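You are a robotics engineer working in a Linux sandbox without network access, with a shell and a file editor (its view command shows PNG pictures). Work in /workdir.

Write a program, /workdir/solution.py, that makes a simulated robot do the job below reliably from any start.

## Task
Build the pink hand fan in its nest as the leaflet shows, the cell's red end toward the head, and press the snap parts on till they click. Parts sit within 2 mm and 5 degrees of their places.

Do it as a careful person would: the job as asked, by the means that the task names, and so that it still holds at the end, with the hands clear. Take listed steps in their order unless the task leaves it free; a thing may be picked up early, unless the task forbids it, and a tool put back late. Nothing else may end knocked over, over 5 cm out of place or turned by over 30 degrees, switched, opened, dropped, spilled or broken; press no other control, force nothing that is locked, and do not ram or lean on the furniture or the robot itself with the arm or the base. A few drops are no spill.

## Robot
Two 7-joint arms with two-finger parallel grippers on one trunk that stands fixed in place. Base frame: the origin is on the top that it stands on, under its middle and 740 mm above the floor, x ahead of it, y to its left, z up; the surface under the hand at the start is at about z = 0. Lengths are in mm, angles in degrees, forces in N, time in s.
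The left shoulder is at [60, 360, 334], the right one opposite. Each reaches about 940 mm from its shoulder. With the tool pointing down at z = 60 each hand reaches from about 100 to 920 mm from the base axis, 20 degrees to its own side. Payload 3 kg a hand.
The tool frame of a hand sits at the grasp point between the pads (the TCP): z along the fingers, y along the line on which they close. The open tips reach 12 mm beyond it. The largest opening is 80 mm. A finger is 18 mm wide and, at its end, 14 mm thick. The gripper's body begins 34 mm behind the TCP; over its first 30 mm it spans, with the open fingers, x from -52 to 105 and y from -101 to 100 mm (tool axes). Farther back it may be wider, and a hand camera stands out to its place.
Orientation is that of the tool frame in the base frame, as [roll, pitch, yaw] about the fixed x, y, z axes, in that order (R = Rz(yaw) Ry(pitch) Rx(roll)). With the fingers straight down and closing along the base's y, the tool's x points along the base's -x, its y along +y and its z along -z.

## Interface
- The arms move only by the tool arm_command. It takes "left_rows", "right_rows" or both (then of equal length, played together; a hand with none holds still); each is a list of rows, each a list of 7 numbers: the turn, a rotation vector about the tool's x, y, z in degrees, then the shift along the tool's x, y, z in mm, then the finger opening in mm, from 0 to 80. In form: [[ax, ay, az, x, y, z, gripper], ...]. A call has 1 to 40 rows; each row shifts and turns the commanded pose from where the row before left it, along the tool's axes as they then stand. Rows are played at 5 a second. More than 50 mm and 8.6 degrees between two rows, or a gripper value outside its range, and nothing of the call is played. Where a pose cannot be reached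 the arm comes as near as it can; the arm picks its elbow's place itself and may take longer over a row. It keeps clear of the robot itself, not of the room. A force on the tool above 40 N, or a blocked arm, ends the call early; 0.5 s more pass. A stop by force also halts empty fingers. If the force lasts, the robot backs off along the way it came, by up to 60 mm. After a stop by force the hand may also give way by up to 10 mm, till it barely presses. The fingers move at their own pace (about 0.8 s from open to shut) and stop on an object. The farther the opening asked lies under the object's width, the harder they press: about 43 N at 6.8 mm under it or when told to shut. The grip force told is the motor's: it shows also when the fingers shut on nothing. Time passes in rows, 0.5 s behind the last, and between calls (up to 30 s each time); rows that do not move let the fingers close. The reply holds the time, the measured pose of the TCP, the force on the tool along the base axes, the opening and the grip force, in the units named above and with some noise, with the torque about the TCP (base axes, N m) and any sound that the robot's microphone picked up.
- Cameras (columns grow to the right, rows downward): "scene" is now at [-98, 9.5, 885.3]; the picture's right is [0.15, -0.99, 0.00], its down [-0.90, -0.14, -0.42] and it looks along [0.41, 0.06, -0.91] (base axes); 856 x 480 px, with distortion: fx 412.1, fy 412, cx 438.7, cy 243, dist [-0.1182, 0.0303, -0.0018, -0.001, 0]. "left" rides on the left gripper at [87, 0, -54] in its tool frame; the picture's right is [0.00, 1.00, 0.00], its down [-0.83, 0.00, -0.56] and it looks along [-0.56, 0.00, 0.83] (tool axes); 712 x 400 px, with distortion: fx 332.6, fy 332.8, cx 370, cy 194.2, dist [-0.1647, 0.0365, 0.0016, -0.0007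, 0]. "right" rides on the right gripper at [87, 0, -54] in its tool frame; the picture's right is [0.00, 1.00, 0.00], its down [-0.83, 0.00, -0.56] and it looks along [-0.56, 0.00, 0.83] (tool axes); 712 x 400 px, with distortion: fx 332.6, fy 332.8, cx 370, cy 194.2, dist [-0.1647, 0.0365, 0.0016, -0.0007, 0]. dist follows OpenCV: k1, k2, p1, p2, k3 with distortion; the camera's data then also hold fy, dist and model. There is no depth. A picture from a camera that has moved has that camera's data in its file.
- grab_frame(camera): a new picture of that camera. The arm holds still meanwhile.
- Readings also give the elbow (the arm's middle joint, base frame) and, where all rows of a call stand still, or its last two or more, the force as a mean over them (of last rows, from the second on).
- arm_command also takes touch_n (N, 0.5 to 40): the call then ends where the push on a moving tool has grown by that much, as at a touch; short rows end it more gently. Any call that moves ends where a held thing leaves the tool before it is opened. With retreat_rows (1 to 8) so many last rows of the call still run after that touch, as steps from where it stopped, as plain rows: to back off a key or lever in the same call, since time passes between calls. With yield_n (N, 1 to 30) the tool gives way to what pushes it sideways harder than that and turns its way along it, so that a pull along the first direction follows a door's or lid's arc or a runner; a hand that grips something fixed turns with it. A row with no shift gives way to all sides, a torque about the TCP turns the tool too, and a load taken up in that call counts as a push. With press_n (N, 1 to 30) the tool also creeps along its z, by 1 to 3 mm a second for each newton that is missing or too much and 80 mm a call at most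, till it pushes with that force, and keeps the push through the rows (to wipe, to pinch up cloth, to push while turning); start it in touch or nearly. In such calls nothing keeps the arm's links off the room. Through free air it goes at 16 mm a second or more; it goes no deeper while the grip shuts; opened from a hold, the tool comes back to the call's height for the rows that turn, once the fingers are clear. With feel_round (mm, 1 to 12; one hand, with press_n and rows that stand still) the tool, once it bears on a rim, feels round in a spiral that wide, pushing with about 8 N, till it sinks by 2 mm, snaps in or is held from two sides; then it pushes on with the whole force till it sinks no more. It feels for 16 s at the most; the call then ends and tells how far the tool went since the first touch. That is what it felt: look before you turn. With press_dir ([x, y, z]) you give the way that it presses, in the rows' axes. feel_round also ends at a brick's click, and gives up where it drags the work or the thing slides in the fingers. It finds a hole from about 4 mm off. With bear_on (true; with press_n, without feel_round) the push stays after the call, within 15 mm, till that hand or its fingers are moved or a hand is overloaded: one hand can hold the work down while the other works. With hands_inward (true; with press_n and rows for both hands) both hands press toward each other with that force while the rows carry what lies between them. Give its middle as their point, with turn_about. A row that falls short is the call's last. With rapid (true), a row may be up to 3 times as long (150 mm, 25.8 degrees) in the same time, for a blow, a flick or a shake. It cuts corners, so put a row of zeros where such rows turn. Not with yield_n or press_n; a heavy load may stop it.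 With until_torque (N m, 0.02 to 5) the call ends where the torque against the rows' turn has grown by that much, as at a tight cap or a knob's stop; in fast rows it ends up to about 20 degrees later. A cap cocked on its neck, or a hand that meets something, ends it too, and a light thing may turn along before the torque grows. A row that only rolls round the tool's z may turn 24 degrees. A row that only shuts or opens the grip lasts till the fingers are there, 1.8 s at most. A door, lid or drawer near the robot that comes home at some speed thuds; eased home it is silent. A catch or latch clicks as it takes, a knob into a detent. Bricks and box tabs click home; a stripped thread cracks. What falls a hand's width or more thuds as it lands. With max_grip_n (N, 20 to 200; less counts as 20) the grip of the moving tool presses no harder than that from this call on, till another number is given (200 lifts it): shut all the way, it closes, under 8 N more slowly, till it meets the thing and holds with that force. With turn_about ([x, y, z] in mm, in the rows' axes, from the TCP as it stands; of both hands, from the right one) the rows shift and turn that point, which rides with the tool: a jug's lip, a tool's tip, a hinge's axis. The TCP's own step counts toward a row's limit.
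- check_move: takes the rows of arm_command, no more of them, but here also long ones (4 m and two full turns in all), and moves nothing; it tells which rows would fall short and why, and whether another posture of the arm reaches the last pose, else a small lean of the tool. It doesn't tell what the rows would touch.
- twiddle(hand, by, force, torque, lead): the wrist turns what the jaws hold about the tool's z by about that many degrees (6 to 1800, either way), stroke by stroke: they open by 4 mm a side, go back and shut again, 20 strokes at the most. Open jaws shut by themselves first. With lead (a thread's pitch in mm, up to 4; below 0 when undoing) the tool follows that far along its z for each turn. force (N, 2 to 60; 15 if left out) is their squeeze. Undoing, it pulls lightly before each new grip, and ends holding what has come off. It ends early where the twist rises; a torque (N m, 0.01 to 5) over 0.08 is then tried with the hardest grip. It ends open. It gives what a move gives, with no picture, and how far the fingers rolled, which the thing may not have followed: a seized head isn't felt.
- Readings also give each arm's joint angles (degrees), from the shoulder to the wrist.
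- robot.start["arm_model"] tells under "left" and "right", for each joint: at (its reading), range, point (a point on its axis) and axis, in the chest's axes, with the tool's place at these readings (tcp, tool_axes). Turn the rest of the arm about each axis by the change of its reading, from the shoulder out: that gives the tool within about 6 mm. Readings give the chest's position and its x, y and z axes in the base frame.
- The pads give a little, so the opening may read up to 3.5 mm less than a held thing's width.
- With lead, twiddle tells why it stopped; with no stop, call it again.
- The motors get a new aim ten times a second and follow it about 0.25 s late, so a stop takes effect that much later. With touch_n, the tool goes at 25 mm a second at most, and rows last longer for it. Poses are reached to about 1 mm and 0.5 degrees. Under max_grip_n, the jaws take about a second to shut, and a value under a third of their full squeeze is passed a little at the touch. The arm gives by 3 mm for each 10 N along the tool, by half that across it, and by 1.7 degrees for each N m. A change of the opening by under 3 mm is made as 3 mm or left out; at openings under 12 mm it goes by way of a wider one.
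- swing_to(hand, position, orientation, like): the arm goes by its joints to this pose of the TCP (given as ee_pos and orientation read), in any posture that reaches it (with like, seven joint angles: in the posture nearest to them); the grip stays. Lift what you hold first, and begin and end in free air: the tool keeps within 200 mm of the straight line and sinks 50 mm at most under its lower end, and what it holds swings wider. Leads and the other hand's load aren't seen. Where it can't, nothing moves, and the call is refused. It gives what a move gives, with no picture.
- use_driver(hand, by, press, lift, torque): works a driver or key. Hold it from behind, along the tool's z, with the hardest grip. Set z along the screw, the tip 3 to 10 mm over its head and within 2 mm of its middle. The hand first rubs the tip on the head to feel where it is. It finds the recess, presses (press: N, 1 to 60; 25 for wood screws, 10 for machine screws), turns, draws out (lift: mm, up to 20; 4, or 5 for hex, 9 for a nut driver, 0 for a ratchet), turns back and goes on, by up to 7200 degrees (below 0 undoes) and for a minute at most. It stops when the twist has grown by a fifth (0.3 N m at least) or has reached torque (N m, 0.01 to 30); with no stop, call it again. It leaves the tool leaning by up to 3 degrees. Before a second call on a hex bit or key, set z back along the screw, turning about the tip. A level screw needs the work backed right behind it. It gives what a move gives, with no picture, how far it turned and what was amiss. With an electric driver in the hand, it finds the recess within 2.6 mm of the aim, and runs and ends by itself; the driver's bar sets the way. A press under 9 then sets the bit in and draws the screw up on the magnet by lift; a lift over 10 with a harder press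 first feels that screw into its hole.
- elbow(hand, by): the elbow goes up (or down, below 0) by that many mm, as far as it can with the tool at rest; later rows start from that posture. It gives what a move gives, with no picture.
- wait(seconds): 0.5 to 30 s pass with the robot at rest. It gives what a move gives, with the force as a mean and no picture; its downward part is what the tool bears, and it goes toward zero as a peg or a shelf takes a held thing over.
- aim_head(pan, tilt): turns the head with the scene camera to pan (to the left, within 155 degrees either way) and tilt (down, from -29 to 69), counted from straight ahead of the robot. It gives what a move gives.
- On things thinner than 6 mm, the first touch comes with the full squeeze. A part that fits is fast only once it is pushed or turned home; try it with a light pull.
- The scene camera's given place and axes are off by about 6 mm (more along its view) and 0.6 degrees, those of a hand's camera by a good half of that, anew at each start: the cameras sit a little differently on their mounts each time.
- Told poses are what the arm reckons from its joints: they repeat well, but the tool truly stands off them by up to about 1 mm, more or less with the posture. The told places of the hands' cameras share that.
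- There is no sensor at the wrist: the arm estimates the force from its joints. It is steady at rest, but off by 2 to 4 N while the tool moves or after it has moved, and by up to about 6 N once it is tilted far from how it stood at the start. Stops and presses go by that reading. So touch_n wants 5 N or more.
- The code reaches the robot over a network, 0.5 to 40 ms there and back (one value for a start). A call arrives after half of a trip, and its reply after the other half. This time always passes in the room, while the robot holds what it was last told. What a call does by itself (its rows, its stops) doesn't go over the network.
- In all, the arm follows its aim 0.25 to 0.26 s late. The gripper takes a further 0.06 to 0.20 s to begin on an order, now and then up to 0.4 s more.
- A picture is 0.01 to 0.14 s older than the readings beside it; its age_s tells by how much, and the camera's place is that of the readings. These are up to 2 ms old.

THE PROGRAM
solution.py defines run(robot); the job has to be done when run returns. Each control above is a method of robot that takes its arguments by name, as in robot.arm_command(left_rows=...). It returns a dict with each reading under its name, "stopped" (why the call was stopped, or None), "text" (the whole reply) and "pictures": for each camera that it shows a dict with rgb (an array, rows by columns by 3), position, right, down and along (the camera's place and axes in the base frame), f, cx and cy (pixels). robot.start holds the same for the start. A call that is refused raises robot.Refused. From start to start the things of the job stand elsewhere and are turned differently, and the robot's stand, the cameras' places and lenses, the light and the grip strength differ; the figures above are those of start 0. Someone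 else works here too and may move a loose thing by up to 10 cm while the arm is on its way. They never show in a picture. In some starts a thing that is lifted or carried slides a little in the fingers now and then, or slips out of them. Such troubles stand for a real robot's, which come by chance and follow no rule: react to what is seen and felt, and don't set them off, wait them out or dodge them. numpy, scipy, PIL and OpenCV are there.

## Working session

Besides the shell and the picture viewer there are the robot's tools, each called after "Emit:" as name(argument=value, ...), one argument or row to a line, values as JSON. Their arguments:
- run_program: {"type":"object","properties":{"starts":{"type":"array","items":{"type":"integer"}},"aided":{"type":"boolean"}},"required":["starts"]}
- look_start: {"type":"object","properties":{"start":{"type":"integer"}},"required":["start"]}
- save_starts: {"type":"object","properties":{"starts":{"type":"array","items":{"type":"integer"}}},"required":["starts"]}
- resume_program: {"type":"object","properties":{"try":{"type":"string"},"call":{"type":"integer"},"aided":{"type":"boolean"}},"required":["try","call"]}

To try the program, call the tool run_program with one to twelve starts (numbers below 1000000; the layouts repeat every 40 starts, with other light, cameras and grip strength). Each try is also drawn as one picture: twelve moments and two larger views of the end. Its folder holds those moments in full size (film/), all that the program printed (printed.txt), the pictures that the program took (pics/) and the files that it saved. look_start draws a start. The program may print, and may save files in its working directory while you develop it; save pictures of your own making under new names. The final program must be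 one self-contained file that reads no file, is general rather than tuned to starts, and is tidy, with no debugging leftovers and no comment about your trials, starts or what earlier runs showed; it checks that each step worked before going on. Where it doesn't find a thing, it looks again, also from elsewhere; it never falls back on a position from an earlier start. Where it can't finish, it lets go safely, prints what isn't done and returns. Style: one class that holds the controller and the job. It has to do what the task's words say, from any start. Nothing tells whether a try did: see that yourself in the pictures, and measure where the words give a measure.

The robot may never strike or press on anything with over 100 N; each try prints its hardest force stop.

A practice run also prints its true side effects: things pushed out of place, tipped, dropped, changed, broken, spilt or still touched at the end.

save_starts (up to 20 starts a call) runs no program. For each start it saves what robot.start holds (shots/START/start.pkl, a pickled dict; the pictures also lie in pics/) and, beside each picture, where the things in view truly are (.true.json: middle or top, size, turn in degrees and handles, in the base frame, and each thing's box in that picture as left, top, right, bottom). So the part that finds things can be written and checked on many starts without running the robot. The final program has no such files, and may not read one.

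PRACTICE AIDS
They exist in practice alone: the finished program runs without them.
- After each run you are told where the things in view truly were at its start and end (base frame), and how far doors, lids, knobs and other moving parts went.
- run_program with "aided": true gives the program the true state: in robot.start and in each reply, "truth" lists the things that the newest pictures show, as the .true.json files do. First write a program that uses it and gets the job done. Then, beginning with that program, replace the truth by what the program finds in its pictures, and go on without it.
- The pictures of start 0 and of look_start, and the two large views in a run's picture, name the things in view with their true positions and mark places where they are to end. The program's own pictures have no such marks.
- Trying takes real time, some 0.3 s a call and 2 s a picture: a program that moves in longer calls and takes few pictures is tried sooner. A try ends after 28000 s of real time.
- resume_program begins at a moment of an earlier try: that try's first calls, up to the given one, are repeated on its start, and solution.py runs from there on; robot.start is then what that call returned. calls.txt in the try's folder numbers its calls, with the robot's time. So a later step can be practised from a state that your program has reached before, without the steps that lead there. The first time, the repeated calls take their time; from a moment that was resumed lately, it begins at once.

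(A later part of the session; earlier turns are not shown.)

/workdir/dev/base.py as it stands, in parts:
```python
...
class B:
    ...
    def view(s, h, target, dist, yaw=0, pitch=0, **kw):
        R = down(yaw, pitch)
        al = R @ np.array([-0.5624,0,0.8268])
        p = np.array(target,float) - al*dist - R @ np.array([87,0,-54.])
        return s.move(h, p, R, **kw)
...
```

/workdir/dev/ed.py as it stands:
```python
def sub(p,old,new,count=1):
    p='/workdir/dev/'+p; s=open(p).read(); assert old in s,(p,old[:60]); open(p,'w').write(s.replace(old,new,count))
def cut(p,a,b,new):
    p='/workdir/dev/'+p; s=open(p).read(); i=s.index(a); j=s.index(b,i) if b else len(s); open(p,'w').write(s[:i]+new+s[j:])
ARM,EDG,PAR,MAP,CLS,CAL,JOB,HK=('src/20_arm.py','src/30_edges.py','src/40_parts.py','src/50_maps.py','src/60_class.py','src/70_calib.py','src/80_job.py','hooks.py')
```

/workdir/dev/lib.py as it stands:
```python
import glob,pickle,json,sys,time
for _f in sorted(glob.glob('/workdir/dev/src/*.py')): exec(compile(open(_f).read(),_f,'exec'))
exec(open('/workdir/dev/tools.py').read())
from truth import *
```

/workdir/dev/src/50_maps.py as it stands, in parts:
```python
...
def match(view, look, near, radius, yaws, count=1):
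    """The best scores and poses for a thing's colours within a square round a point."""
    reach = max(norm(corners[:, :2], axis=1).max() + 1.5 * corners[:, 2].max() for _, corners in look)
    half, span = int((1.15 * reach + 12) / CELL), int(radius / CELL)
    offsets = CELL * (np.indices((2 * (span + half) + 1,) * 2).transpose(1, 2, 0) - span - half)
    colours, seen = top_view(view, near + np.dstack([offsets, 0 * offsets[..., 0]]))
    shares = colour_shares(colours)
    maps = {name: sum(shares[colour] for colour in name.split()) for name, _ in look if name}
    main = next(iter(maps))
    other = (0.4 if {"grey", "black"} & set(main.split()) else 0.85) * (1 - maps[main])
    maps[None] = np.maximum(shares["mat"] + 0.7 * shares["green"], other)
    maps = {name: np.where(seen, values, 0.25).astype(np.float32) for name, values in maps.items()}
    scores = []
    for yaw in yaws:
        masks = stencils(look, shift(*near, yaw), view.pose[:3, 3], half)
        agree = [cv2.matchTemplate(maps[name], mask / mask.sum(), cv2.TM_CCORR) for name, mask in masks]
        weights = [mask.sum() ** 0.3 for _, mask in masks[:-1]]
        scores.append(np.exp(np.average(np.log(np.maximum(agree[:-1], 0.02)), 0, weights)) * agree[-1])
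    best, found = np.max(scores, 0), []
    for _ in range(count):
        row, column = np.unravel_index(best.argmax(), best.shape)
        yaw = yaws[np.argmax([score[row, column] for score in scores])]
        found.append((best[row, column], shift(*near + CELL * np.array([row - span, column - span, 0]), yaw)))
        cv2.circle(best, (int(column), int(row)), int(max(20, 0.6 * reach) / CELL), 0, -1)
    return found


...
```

```bash
cd /workdir/dev; cat > /tmp/e.py <<'EOF'
from ed import *
sub(MAP,'''        agree = [cv2.matchTemplate(''','''        if len(masks) < 2:
            return []
        agree = [cv2.matchTemplate(''')
sub(MAP,'''    """The best scores and poses for a thing's colours within a square round a point."""''','''    """The best scores and poses for a thing's colours within a square round a point; none in a grazing view."""''')
EOF
PYTHONPATH=. python /tmp/e.py; grep -n "match(\|spot(" src/*.py; time timeout 575 python t_top.py 032 033
```

```text
src/50_maps.py:77:def match(view, look, near, radius, yaws, count=1):
src/50_maps.py:106:def spot(view, name, near, radius, count=3):
src/50_maps.py:110:    for _, pose in match(view, LOOKS[name], np.asarray(near, float), radius, np.arange(0, period, step), count):
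src/50_maps.py:112:        found += match(view, LOOKS[name], pose[:3, 3], 16, yaws)
src/70_calib.py:27:                for _, pose in spot(view, "nest", near, radius, 2)
src/70_calib.py:41:        self.leaflet = match(view, LOOKS["leaflet"], placed(self.nest, (140, 0, 0)), 100, yaws)[0][1]
src/70_calib.py:118:                        pose) for score, pose in spot(view, name, near, radius)
src/70_calib.py:210:        leads = spot(view, name, believed[:3, 3] * (1, 1, 0), radius, 2)
src/70_calib.py:212:            leads += [lead for lead in spot(view, name, placed(self.nest, (-60, 0, height)), 130, 1)
src/70_calib.py:216:        hunch = match(view, LOOKS[name], believed[:3, 3], 2, [yaw_of(believed)])
ok  032_start211 45 push button tilt 90 got 90 head -173 err [-0.5 -1.7  1. ] 0.94 47
ok  032_start211 46 push button tilt 90 got 90 head -176 err [-1.4 -2.2  1.9] 0.94 45
BAD 032_start211 47 push button tilt 89 got 90 head 170 err [-2.7 -1.8  2.8] 0.87 39
ok  032_start211 48 push button tilt 89 got 90 head 172 err [-0.2 -0.9  0.5] 1.00 48
ok  032_start211 49 push button tilt 89 got 90 head 175 err [ 0.1 -0.8  0.6] 1.00 50
ok  032_start211 50 push button tilt 89 got 90 head 172 err [ 0.  -0.9  0.5] 1.00 48
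ok  033_start217 49 handle shell tilt 180 got 180 head 138 err [ 1.   0.2 -0.4] 0.81 83
ok  033_start217 50 handle shell tilt 180 got 180 head -136 err [0.6 0.2 0.4] 0.86 112
ok  033_start217 55 handle shell tilt 180 got 180 head -135 err [ 0.2 -0.3  0.5] 0.88 114
ok  033_start217 60 handle shell tilt 180 got 180 head 134 err [ 0.1 -0.4  0.1] 0.78 102
ok  033_start217 65 handle shell tilt 180 got 180 head 133 err [0.2 0.3 0.1] 0.82 107
ok  033_start217 70 handle shell tilt 180 got 180 head 135 err [-0.4 -0.   0.3] 0.82 107
ok  033_start217 75 handle shell tilt 180 got 180 head 134 err [-0.1  0.2  0.1] 0.82 106
ok  033_start217 80 handle shell tilt 180 got 180 head 134 err [0.5 0.  0.2] 0.82 106
ok  033_start217 85 handle shell tilt 180 got 180 head 135 err [0.4 0.3 0.3] 0.78 102
BAD 033_start236 39 switch board tilt 2 NOT FOUND
227 shots 2 bad 2.2276434226183115
real	4m40.043s
user	7m38.374s
sys	0m2.735s
```

```bash
cd /workdir; wc -l dev/src/*; ls runs | tail -5
```

```text
   16 dev/src/00_head.py
   80 dev/src/10_geom.py
  124 dev/src/20_arm.py
  193 dev/src/30_edges.py
  196 dev/src/40_parts.py
  124 dev/src/50_maps.py
  254 dev/src/60_class.py
  252 dev/src/70_calib.py
  485 dev/src/80_job.py
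 1724 total
033_start226
033_start229
033_start231
033_start234
033_start236
```

```bash
cd /workdir; cat dev/src/80_job*
```

```text
class FanBuilder(FanBuilder):  #JOIN
    # ------------------------------------------------------------ taking and setting down

    def seat_plan(self, side, name, in_hand):
        """The easiest way for an arm to hold a part over its seat: cost, posture and the part's yaw there."""
        bodies, in_tool, options = self.obstacles(name), np.r_[HAND_BALLS, finger_balls(PARTS[name].main.width)], []
        for yaw in PARTS[name].turns:
            goal = self.nest @ self.fan @ PARTS[name].seat @ shift(yaw=yaw) @ inv(in_hand)
            posture, cost = self.posture_for(side, [shift(z=HOVER) @ goal, goal], bodies, in_tool)
            options.append((cost + 0.3 * abs(wrapped(yaw_of(goal @ DOWN) - yaw_of(self.nest))), posture, yaw))
        return min(options, key=lambda option: option[0])

    def plain_grips(self, name):
        """Grips square to a part, from which it can go straight to its seat."""
        main = PARTS[name].main
        for yaw in main.yaws:
            tool = self.places[name] @ main_grip(name, yaw)
            if clearance(placed(tool, HAND_BALLS[:, :3]), HAND_BALLS[:, 3], COLUMNS).min() > 2:
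                yield grip_at(tool, main.width, 0, plain=True)

    def leaning_grips(self, name):
        """Grips for a part in a tight spot. A steep one, or one with little between the pads, only draws it out."""
        pose, part, asides = self.places[name], PARTS[name], np.arange(0, 9.1, 0.5)
        heading = bearing(outward(pose[:3, 3])) if part.round else yaw_of(pose)
        for way, pitch, roll in product(part.spare, (0, 12, -12, 22, -22, 28, -28, 33, -33, 42, 48), (0, 10, -10)):
            sines = np.abs(np.sin(np.radians([pitch, roll])))
            tips, top = placed(pose, [(way.x, 0, way.tips), (way.x, 0, way.top)])
            tips[2] += sines @ (8, way.width / 2 + 20)
            for yaw, skew in product(way.yaws, (0, 10, -10) if abs(pitch) > 25 else (0,)):
                tool = shift(*tips, heading + yaw + skew) @ DOWN @ turn(1, pitch) @ turn(0, roll) @ shift(z=-TIP)
                back = -np.sign(pitch) * unit(tool[:3, 0] * (1, 1, 0))
                centres = placed(tool, HAND_BALLS[:, :3]) + asides[:, None, None] * back
                allowed = asides[clearance(centres, HAND_BALLS[:, 3], COLUMNS).min(1) > 0.8]
                if not len(allowed):
                    continue
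                tool = shift(*allowed[0] * back) @ tool
                depth = TIP - placed(inv(tool), top)[2] - sines[1] * way.width / 2
                odd = (3 * tilt_of(inv(pose) @ tool @ DOWN) + 2 * abs(roll) + 3 * abs(skew) + abs(way.x - part.main.x)
                       + 10 * allowed[0] + 30 * max(0, 4.5 - depth) + 80 * (way.width != part.main.width))
                draws = pitch and pose[2, 3] < 2 and (depth < 2.5 or allowed[0] > 5 or pitch > 40)
                if depth > (0.5 if draws else 2.5):
                    yield grip_at(tool, way.width, odd, drawn=shift(*20 * back + (0, 0, 0.5)) @ tool if draws else None)

    def sweeps(self, name):
        """Ways for one finger of the wide-open hand to sweep a small round part away from an arm's base."""
        pose, way, away = self.places[name], PARTS[name].spare[0], outward(self.places[name][:3, 3])
        if not PARTS[name].round or way.tips > 2 or pose[2, 3] > 2 or norm(away) > 140:
            return
        for yaw, pitch, hand, height in product(range(0, 360, 5), (-33, -28, 42, 48), (1, -1), (4, 5, 6)):
            sweep, along = hand * (36.5 - way.width / 2), np.sign(pitch) * 9 - (height - 0.7) / np.sin(np.radians(pitch))
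            tool = shift(*pose[:2, 3], height, bearing(away) + yaw) @ DOWN @ turn(1, pitch) @ shift(along, sweep, -TIP)
            gain = hand * tool[:3, 1] @ unit(away)
            if gain > 0.3 and clearance(placed(tool, HAND_BALLS[:, :3]), HAND_BALLS[:, 3], COLUMNS).min() > 0.8:
                yield grip_at(tool, way.width, 160 + 20 * height - 100 * gain, sweep=sweep, openings=[79])

    def righting_grips(self, name):
        """Grips for a toppled part. The hand leans one way to take it and the other way to set it down.

        Where there is no room for that, it moves the part as it lies.
        """
        pose, body, tilt = self.places[name], MODELS[name][0].corners, tilt_of(self.places[name])
        along = pose[:3, 0] * max(0, np.ptp(body[:, 0]) / 2 - 20)
        floor = pose[2, 3] - grounded(pose, MODELS[name])[2, 3]
        headings = yaw_of(pose) + np.array(PARTS[name].main.yaws) if tilt > 170 else [bearing(pose[:3, 2])]
        pitches = (-48, -42, -33, -22, -12, 0, 12, 22, 33, 42, 48)
        for heading, flip, first, last in product(headings, (0, 180), pitches, pitches):
            frame, turned = shift(yaw=heading), last - first if flip else first - last
            least = 88 if along.any() else min(80, tilt - 35)
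            if turned and not least < turned < 91:
                continue
            middle = placed(pose, body.mean(0)) + along * np.sign(along @ (frame[:3, 0] + (0, 0, 1)))
            tips = floor + max(1.3, 0.5 + 8 * np.sin(np.radians(abs(first))))
            depth = min(5, (middle[2] - tips) / np.cos(np.radians(first)))
            tool = shift(*middle, heading + flip) @ DOWN @ turn(1, first) @ shift(z=depth - TIP)
            rest = grounded(DOWN @ turn(1, last) @ inv(tool) @ pose, MODELS[name])
            hand = np.r_[HAND_BALLS + (0, 0, 0, 3), finger_balls(0)]
            fall = max(0, (hand[:, 3] - placed(rest @ inv(pose) @ tool, hand[:, :3])[:, 2]).max())
            if depth > -0.5 and fall < 5:
                rest = shift(*-placed(rest, body.mean(0))[:2], fall) @ rest
                odd = 2 * (90 - turned) + 10 * fall - 10 * depth + (250 + abs(first)) * (not turned) + 50
                yield grip_at(tool, np.ptp(placed(inv(frame) @ pose, body)[:, 1]), odd, rest=rest)

    def clear_grips(self, name, grips):
        """Those of some grips that keep clear of other things, each with the fingers' opening, easiest first."""
        point, clear = self.places[name][None, :3, 3], []
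        others = [body for body in self.obstacles(name) if clearance(point, 300.0, [body])[0] < 0]
        for grip, opening in ((grip, opening) for grip in grips for opening in grip.openings):
            hand = np.concatenate([HAND_BALLS, *map(finger_balls, {opening, min(opening, grip.width + 15)})])
            poses = [grip.tool, grip.tool @ shift(z=-20)] + [grip.drawn] * (grip.drawn is not None)
            path = np.array([placed(pose, hand[:, :3]) for pose in poses])
            gap = np.minimum(self.gaps(path, hand[:, 3], others), path[..., 2] - hand[:, 3] + 10 * (hand[:, 2] > -20))
            gap = (gap - 2 * (hand[:, 2] < -20)).min()
            if gap > 1:
                hover = grip.tool @ shift(z=-HOVER)
                blind = self.is_hidden(placed(grip.tool, (0, -grip.sweep, 0)), hover)
                cost = grip.odd + 10 * max(0, 8 - gap) + 2 * (grip.openings[0] - opening) + 100 * blind
                clear.append(SimpleNamespace(**vars(grip), opening=opening, hover=hover, hand=hand, blind=blind, cost=cost))
        return sorted(clear, key=lambda grip: grip.cost)

    def is_barred(self, side, tool):
        """Whether a grip like this one has failed before."""
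        return any(side == other and norm(tool - bad) < 6 and tilt_of(inv(bad) @ tool) < 4
                   and abs(yaw_of(inv(bad) @ tool)) < 10 for other, bad in self.barred)

    def choose_grip(self, name, for_seat, leaning=True):
        """The best clear and reachable way to take a part, or None."""
        pose, part, onward, options = self.places[name], PARTS[name], {}, []
        upright = tilt_of(pose) < 3 and pose[2, 3] < 2
        kinds = [self.plain_grips(name), chain(self.leaning_grips(name), self.sweeps(name)) if leaning else ()]
        for grips in [self.righting_grips(name)] if is_toppled(pose) else kinds:
            for grip in self.clear_grips(name, grips):
                least = min(onward.values(), default=0) if grip.plain else 400
                if options and grip.cost + least * for_seat > min(option.cost for option in options):
                    break
                for side in (side for side in self.nest_for if not self.is_barred(side, grip.tool)):
                    posture, effort = self.posture_for(side, [grip.hover, grip.tool], self.obstacles(), grip.hand)
                    if posture is None:
                        continue
                    option = SimpleNamespace(**vars(grip), side=side, posture=posture)
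                    option.part = shift(*grip.sweep * grip.tool[:3, 1]) @ pose
                    if part.round and name not in TURNS and not is_toppled(pose):
                        option.part = option.part @ shift(yaw=yaw_of(inv(pose) @ grip.tool @ DOWN))
                    direct = for_seat and upright and grip.plain and not grip.blind
                    way = side, direct, part.round or (inv(grip.tool) @ pose)[0, 0] > 0
                    if way not in onward:
                        onward[way] = min(400, self.seat_plan(side, name, inv(grip.tool) @ option.part)[0]) if direct else 400
                    stretch = max(0, norm((grip.tool[:3, 3] - SHOULDER[side])[:2]) - 620)
                    option.direct = onward[way] < 400
                    option.cost += effort + 0.5 * stretch + onward[way] * for_seat
                    options.append(option)
            if options and min(option.cost for option in options) < 250 + 400 * for_seat:
                break
        return min(options, key=lambda option: option.cost, default=None)

    def hover_over(self, name, for_seat):
        """Finds a part, measures it from close by and returns the grip over which a hand then stands, or None."""
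        view, sure, blocked = None, False, 0
        for _ in range(14):
            if name not in self.places and not self.search(name):
                return None
            grip = self.choose_grip(name, for_seat)
            there = grip is not None and view is not None and self.stands_over(grip)
            if grip is None or (not sure and (there or grip.blind)):
                blocked += grip is None
                view = self.look_down_on(self.places[name][:3, 3], (200, 280)) if blocked < 4 else None
                if view is None and grip is None:
                    return None
            else:
                self.set_fingers(grip.side, grip.opening)
                if there and self.can_glide(grip.side, grip.tool):
                    grip.view = view
                    return grip
                if there or not (self.take_turn(grip.side) and self.travel(grip.side, grip.posture)):
                    self.barred.append((grip.side, grip.tool))
                    continue
                if grip.blind:
                    continue
                view = self.snap(grip.side)
            sure = view is not None and self.examine(view, name)
        return None

    def stands_over(self, grip):
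        way = inv(self.tool(grip.side)) @ grip.hover
        return (norm(way[:3, 3]) < 15 and norm(turn_vector(way)) < 20
                and np.abs(self.joints(grip.side) - grip.posture).max() < 30)

    def note_loose(self):
        """Enters the part that leaves the hand as lying below it."""
        name, pose = self.held.name, self.tool(self.held.side) @ self.held.pose
        self.places[name] = grounded(pose, MODELS[name]) if is_toppled(pose) else shift(*pose[:2, 3], 0, yaw_of(pose))
        self.held = None

    def note_slip(self):
        self.slipped.add(self.held.name)
        self.note_loose()

    def holds(self):
        """Whether a part is in a hand. If the fingers no longer stand at its width, it hangs lower, by a thinner place."""
        if self.held:
            width = self.state[self.held.side + "_grip_width"]
            if width < 0.8:
                self.note_slip()
            elif self.held.firm and abs(width - self.held.width + 1) > 4:
                self.held.firm, self.held.pose = False, shift(z=8) @ self.held.pose
        return self.held is not None

    def reach(self, grip):
        """Feels its way down to a grip and tells whether the hand got there."""
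        if all(self.glide(grip.side, grip.tool @ shift(z=-rise), 5, touch_n=8) for rise in (32, 6)):
            self.glide(grip.side, grip.tool, 2, touch_n=8)
        return norm(self.tool(grip.side)[:3, 3] - grip.tool[:3, 3]) < 3

    def pinch(self, name, grip):
        """Shuts the fingers on a part and tells whether it is between them."""
        self.set_fingers(grip.side, 0)
        in_hand = inv(self.tool(grip.side)) @ grip.part
        in_hand[1, 3] -= placed(in_hand, placed(inv(grip.part) @ grip.tool, (0, 0, TIP)))[1]
        self.held = SimpleNamespace(side=grip.side, name=name, pose=in_hand, width=grip.width, rest=grip.rest, firm=True)
        if self.holds() and not self.held.firm:
            self.note_slip()
        return self.holds()

    def take(self, name, grip):
        """Grips and lifts a part, or only shifts it where the grip is meant for that. Tells whether it is in the hand."""
        side = grip.side
        if not (self.reach(grip) and (grip.sweep or self.pinch(name, grip))):
            self.set_fingers(side, grip.opening)
            self.barred.append((side, grip.tool))
        elif grip.sweep:
            openings = np.arange(grip.width + 4, grip.opening, 4.0)[::-1]
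            self.call("arm_command", **{side + "_rows": [[0] * 6 + [opening] for opening in openings.tolist()]})
            self.set_fingers(side, grip.width + 15)
            self.places[name] = grip.part
        elif grip.drawn is not None:
            self.glide(side, grip.drawn, 3, touch_n=8)
            self.note_loose()
            self.set_fingers(side, grip.opening)
        else:
            del self.places[name]
            if grip.direct:
                self.measure_grip(grip, self.snap(side))
        for goal in (self.tool(side) @ shift(z=-30), grip.hover):
            self.glide(side, goal, 10)
        return self.holds()

    def measure_grip(self, grip, view):
        """Measures how a part sits in the fingers, from the views of it before and after they shut."""
        held, tool = self.held, self.tool(grip.side)
        before, after, stood = inv(grip.view.pose) @ tool, inv(view.pose) @ tool, inv(tool) @ grip.part

        def poses_for(numbers):
            x, y, z, yaw, y_before, yaw_before = numbers
            return [before @ shift(x, y_before, z, yaw_before) @ stood, after @ shift(x, y, z, yaw) @ held.pose]

        turning = 0.6 if held.name in TURNS else 0.01
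        numbers, share, _ = fit_edges([grip.view, view], MODELS[held.name], poses_for,
                                      [1.5, 0.3, 0.08, turning, 0.5, turning], (8, 5, 3, 2.5))
        if share > 0.55:
            held.pose = shift(*numbers[:4]) @ held.pose
        held.view, held.gripped = view, held.pose

    def follow_slide(self, view):
        """Finds how the held part has slid between the pads since it was gripped; False if that can't be told."""
        held, camera = self.held, inv(self.mount[self.held.side])
        model, best, scores = posed(camera @ held.gripped, MODELS[held.name]), np.zeros(3), []
        for reach, step in ((0, 1), ((9, 12, 0), 0.6), ((1.5, 1.5, 6), 0.75), ((0.5, 0.5, 1), 0.25)):
            tries = best + list(product(*(np.arange(-far, far + 0.01, step) for far in np.broadcast_to(reach, 3))))
            slides = [shift(x, 0, z + TIP - 4) @ turn(1, pitch) @ shift(z=4 - TIP) for x, z, pitch in tries]
            merit = follow(held.view, view, model, camera @ slides @ inv(camera)) - np.abs(tries) @ (0.04, 0.004, 0.01)
            best, slide = tries[merit.argmax()], slides[merit.argmax()]
            scores.append(merit.max())
        slid = scores[-1] > scores[0] + 0.07
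        held.pose = slide @ held.gripped if slid else held.gripped
        return scores[-1] > 0.3 and not (slid and (abs(best[0]) > 4 or abs(best[2]) > 3))

    def lower(self, side, goal, overshoot, shy=np.eye(4)):
        """Lowers the hand toward a pose and a little beyond until it touches; returns how far above the pose it is."""
        self.glide(side, shy @ shift(z=35) @ goal)
        for pose, step in ((shy @ shift(z=21), 4), (shift(z=17), 2), (shift(z=11), 3), (shift(z=-overshoot), 1.5)):
            if not self.glide(side, pose @ goal, step, touch_n=7):
                break
        return self.tool(side)[2, 3] - goal[2, 3]

    def let_go(self, side, slack=9):
        """Opens the fingers a little and draws the hand up."""
        self.set_fingers(side, self.state[side + "_grip_width"] + slack)
        self.held = None
        self.glide(side, shift(z=HOVER) @ self.tool(side), 12)

    def is_handy(self, name, places):
        """Whether, with the loose things at these places, a part can go straight to its seat when its turn comes."""
        now = self.built, self.places
        self.built, self.places = list(PARTS)[:list(PARTS).index(name)], places
        grip = self.choose_grip(name, True, leaning=False)
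        self.built, self.places = now
        return grip is not None and grip.direct and grip.cost < 450

    def free_spots(self):
        """Postures and tool poses that stand the held part on the mat, first those from which it is handy."""
        side, name, main = self.held.side, self.held.name, PARTS[self.held.name].main
        bodies, in_tool = self.obstacles() + COLUMNS, self.tool_balls(side)
        spots = placed(self.nest, [(x, y, 0) for x in range(-300, 100, 25) for y in range(-500, 401, 25)])
        elsewhere = norm((spots - self.tool(side)[:3, 3])[:, :2], axis=1) > 75
        spots = spots[elsewhere & (self.gaps(spots + (0, 0, 5), 35.0, bodies) > 0)]
        awkward = {arm: 2 * np.maximum(np.abs(norm((spots - SHOULDER[arm])[:, :2], axis=1) - 480) - 140, 0) for arm in SIDES}
        onward = [awkward[arm] + min(400, self.seat_plan(arm, name, inv(main_grip(name, yaw)))[0])
                  for arm in self.nest_for for yaw in main.yaws[:2]]
        cramped = np.maximum(240 - cdist(spots[:, :2], [(0, 0), *(SHOULDER[arm][:2] for arm in SIDES)]).min(1), 0)
        cost = 0.2 * norm(spots - self.tool(side)[:3, 3], axis=1) + np.min(onward, 0) + awkward[side] / 2 + 2 * cramped
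        hand = np.r_[HAND_BALLS + (0, 0, 0, 8), finger_balls(main.width + 16) + (0, 0, 0, 14)]
        ground = balls(range(-180, 71, 10), range(-60, 61, 10), (3,), 10)
        stand = self.held.rest @ inv(self.held.pose)
        hands = [main_grip(name, 0), stand] + [shift(yaw=180) @ stand] * is_toppled(self.held.rest)
        around = np.concatenate([ground[clearance(ground[:, :3], 7.0, MODELS[name]) < 0],
                                 *(np.c_[placed(tool, hand[:, :3]), hand[:, 3]] for tool in hands)])
        order, unhandy = np.argsort(cost), []
        for first in range(0, len(order), 8):
            options = []
            for i, yaw in product(order[first:first + 8], yaw_of(self.nest) + np.arange(0, 360, 45)):
                pose = shift(*spots[i], yaw) @ shift(-main.x)
                if self.gaps(placed(pose, around[:, :3]), around[:, 3], bodies).min() > 0:
                    goal = pose @ stand
                    posture, effort = self.posture_for(side, [shift(z=HOVER) @ goal, goal], bodies, in_tool)
                    options += [(cost[i] + effort, pose, posture, goal)] * (posture is not None)
            for _, pose, posture, goal in sorted(options, key=lambda option: option[0])[:5]:
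                if len(unhandy) < 40 and self.is_handy(name, {**self.places, name: pose}):
                    yield posture, goal
                else:
                    unhandy.append((posture, goal))
        yield from unhandy

    def put_aside(self):
        """Stands the held part on a free spot of the mat; False if it is lost on the way."""
        side, name = self.held.side, self.held.name
        for posture, goal in islice(self.free_spots(), 12):
            arrived = self.travel(side, posture)
            if not self.holds():
                return False
            if arrived and self.can_glide(side, goal):
                self.lower(side, goal, 8)
                kept = self.holds()
                if kept:
                    self.note_loose()
                self.let_go(side, 14)
                return kept
        raise RuntimeError(f"there is no room to set the {name} down")

    # ------------------------------------------------------------ fitting the parts

    def fit_fan(self, view):
        """The pose of the back shell, which has some play in the nest, or of its place there, as a hand's view shows it."""
        fan = [body for name in self.built for body in posed(PARTS[name].seat, MODELS[name])]
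        covers, nest = [solid(body.corners) for body in fan], self.nest_for[view.camera]
        fit = fit_pose([view], NEST + posed(self.fan, covers), nest, [1.2, 1.2, 0.6, 0.02, 0.02, 0.2], (8, 5, 3, 2.5))
        nest = fit.pose if fit.share > 0.6 and fit.count > 40 else nest
        if fan:
            shell = len(MODELS["back shell"])
            blocks = posed(shift(z=-PLATE), [solid(body.corners) for body in NEST])
            fit = fit_pose([view], blocks + fan[:shell] + covers[shell:], nest @ shift(z=PLATE),
                           [0.5, 0.8, 0.02, 0.01, 0.01, 0.4], (4, 2.5, 2.5))
            self.fan = inv(nest) @ fit.pose if fit.share > 0.6 else shift(z=PLATE)
        return nest @ self.fan

    def press(self, side, limit, lowest, rest):
        """Pushes down, harder by steps, until it clicks, the push reaches a limit or the tool sinks to a height."""
        for _ in range(16):
            self.call("arm_command", **{side + "_rows": [[0, 0, 0, 0, 0, 1.2, self.opening[side]]]})
            if self.clicked or self.force(side)[2] - rest > limit or self.tool(side)[2, 3] < lowest:
                break
        slack = max(0.0, self.force(side)[2] - rest) / 3.2
        self.call("arm_command", **{side + "_rows": [[0, 0, 0, 0, 0, -slack, self.opening[side]]]})

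    def seat(self, yaw, feel):
        """Measures the held part and its seat from above and lowers the one into the other.

        Returns the tool's pose for the seated part, or None with the hand raised again.
        """
        side, name, part = self.held.side, self.held.name, PARTS[self.held.name]
        above, view = self.tool(side), self.snap(side)
        if not (self.holds() and self.held.firm and self.follow_slide(view)):
            return None
        view.covers = view.covers + posed(inv(self.mount[side]) @ self.held.pose, MODELS[name])
        fan = self.fit_fan(view)
        goal = fan @ part.seat @ shift(yaw=yaw) @ inv(self.held.pose)
        if not self.can_glide(side, goal):
            return None
        height = self.lower(side, goal, 3, shift(*-part.shy * fan[:3, 0]))
        if feel and part.snaps + 2 < height < part.snaps + 10 and self.holds():
            self.call("arm_command", **{side + "_rows": [[0] * 7] * 3}, press_n=8, feel_round=3)
            height = self.tool(side)[2, 3] - goal[2, 3]
        if height < part.snaps + 2 and self.holds() and self.held.firm:
            return goal
        self.glide(side, shift(z=20) @ self.tool(side), 5)
        self.glide(side, above, 10)
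        return None

    def insert(self):
        """Brings the held part to its seat, presses it home and lets go of it. Tells whether that worked."""
        side, name, part = self.held.side, self.held.name, PARTS[self.held.name]
        _, posture, yaw = self.seat_plan(side, name, self.held.pose)
        if posture is None or not self.travel(side, posture):
            return False
        self.clicked, rest, goal = False, self.force(side)[2], None
        for feel in (False, False, True):
            if goal is None and self.holds() and self.held.firm:
                goal = self.seat(yaw, feel)
        if goal is None:
            return False
        seated = goal @ self.held.pose
        self.press(side, 28 if part.snaps else 15, goal[2, 3] - 1.5, rest)
        self.let_go(side)
        if part.snaps and not self.clicked:
            top = pose_of(placed(seated, (0, 0, part.thumb[0] + TIP)), goal[:3, :3])
            self.set_fingers(side, part.thumb[1])
            self.lower(side, top, 1)
            self.press(side, 33, top[2, 3] - 3, rest)
            proud = self.tool(side)[2, 3] - top[2, 3]
            self.glide(side, shift(z=HOVER) @ goal, 12)
            if not self.clicked and abs(proud) > 1:
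                self.places[name] = shift(z=max(proud, 0)) @ seated
                return False
        self.built.append(name)
        return True

    def move_aside(self, name, only_if_askew=False):
        """Moves a part to a free spot of the mat and tells whether it now lies there."""
        for _ in range(5):
            grip = self.hover_over(name, False)
            if grip is None:
                return False
            if only_if_askew and tilt_of(grip.part) < 3 and grip.part[2, 3] < 2:
                return True
            if self.take(name, grip) and self.put_aside():
                return True
        return False

    def clear_the_way(self):
        """Moves the parts aside that lie on the nest, on or against other things, or too near the fan to come."""
        for name, part in PARTS.items():
            if name not in self.places:
                continue
            corners = np.concatenate([body.corners for body in posed(self.places[name], MODELS[name])]) * (1, 1, 0)
            gap = clearance(corners, 0.0, posed(self.nest @ shift(z=-5), NEST[:1])).min()
            if gap < 39 and name != "back shell" and not self.is_handy(name, {name: self.places[name]}):
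                self.move_aside(name)
            elif part.rides or gap < -4:
                self.move_aside(name, only_if_askew=True)

    def culprits(self, name):
        """The loose parts that may be in the way of one that can't be reached, or lie on one that can't be found."""
        others = [other for other in PARTS if other in self.places and other != name]
        if name not in self.places:
            return [other for other in others if PARTS[other].rides]
        apart = {other: norm((self.places[other] - self.places[name])[:2, 3]) for other in others}
        return sorted((other for other in others if apart[other] < 150), key=apart.get)

    def install(self, name):
        """Takes a part and fits it, over again where something goes amiss."""
        moved = set()
        for _ in range(9):
            grip = self.hover_over(name, True)
            if grip is None:
                other = next((other for other in self.culprits(name) if other not in moved), None)
                if other is None:
                    raise RuntimeError(f"the {name} " + ("can't be reached" if name in self.places else "was not found"))
                moved.add(other)
                self.move_aside(other)
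            elif self.take(name, grip) and grip.direct and self.insert():
                return
            if self.holds():
                self.put_aside()
        raise RuntimeError(f"the {name} would not go into its place")

    def build(self):
        """Does the whole job, and says what is left where it can't."""
        try:
            self.get_bearings()
            for side in SIDES:
                self.rise(side)
            for side in SIDES:
                self.calibrate(side)
            self.survey()
            self.clear_the_way()
            for name in PARTS:
                self.install(name)
            print("The fan is built.")
        except (RuntimeError, self.robot.Refused) as trouble:
            print(f"Stopped: {trouble}. Not fitted: {', '.join(name for name in PARTS if name not in self.built)}.")
        if self.holds():
            self.set_down()
        for side in SIDES:
            self.park(side)

    def set_down(self):
        """Lets go of the held part on a free spot or, failing that, on whatever lies below the hand."""
        try:
            self.put_aside()
        except (RuntimeError, self.robot.Refused):
            side = self.held.side
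            self.glide(side, shift(z=-150) @ self.tool(side), 4, touch_n=7)
            self.let_go(side)


def run(robot):
    FanBuilder(robot).build()
```

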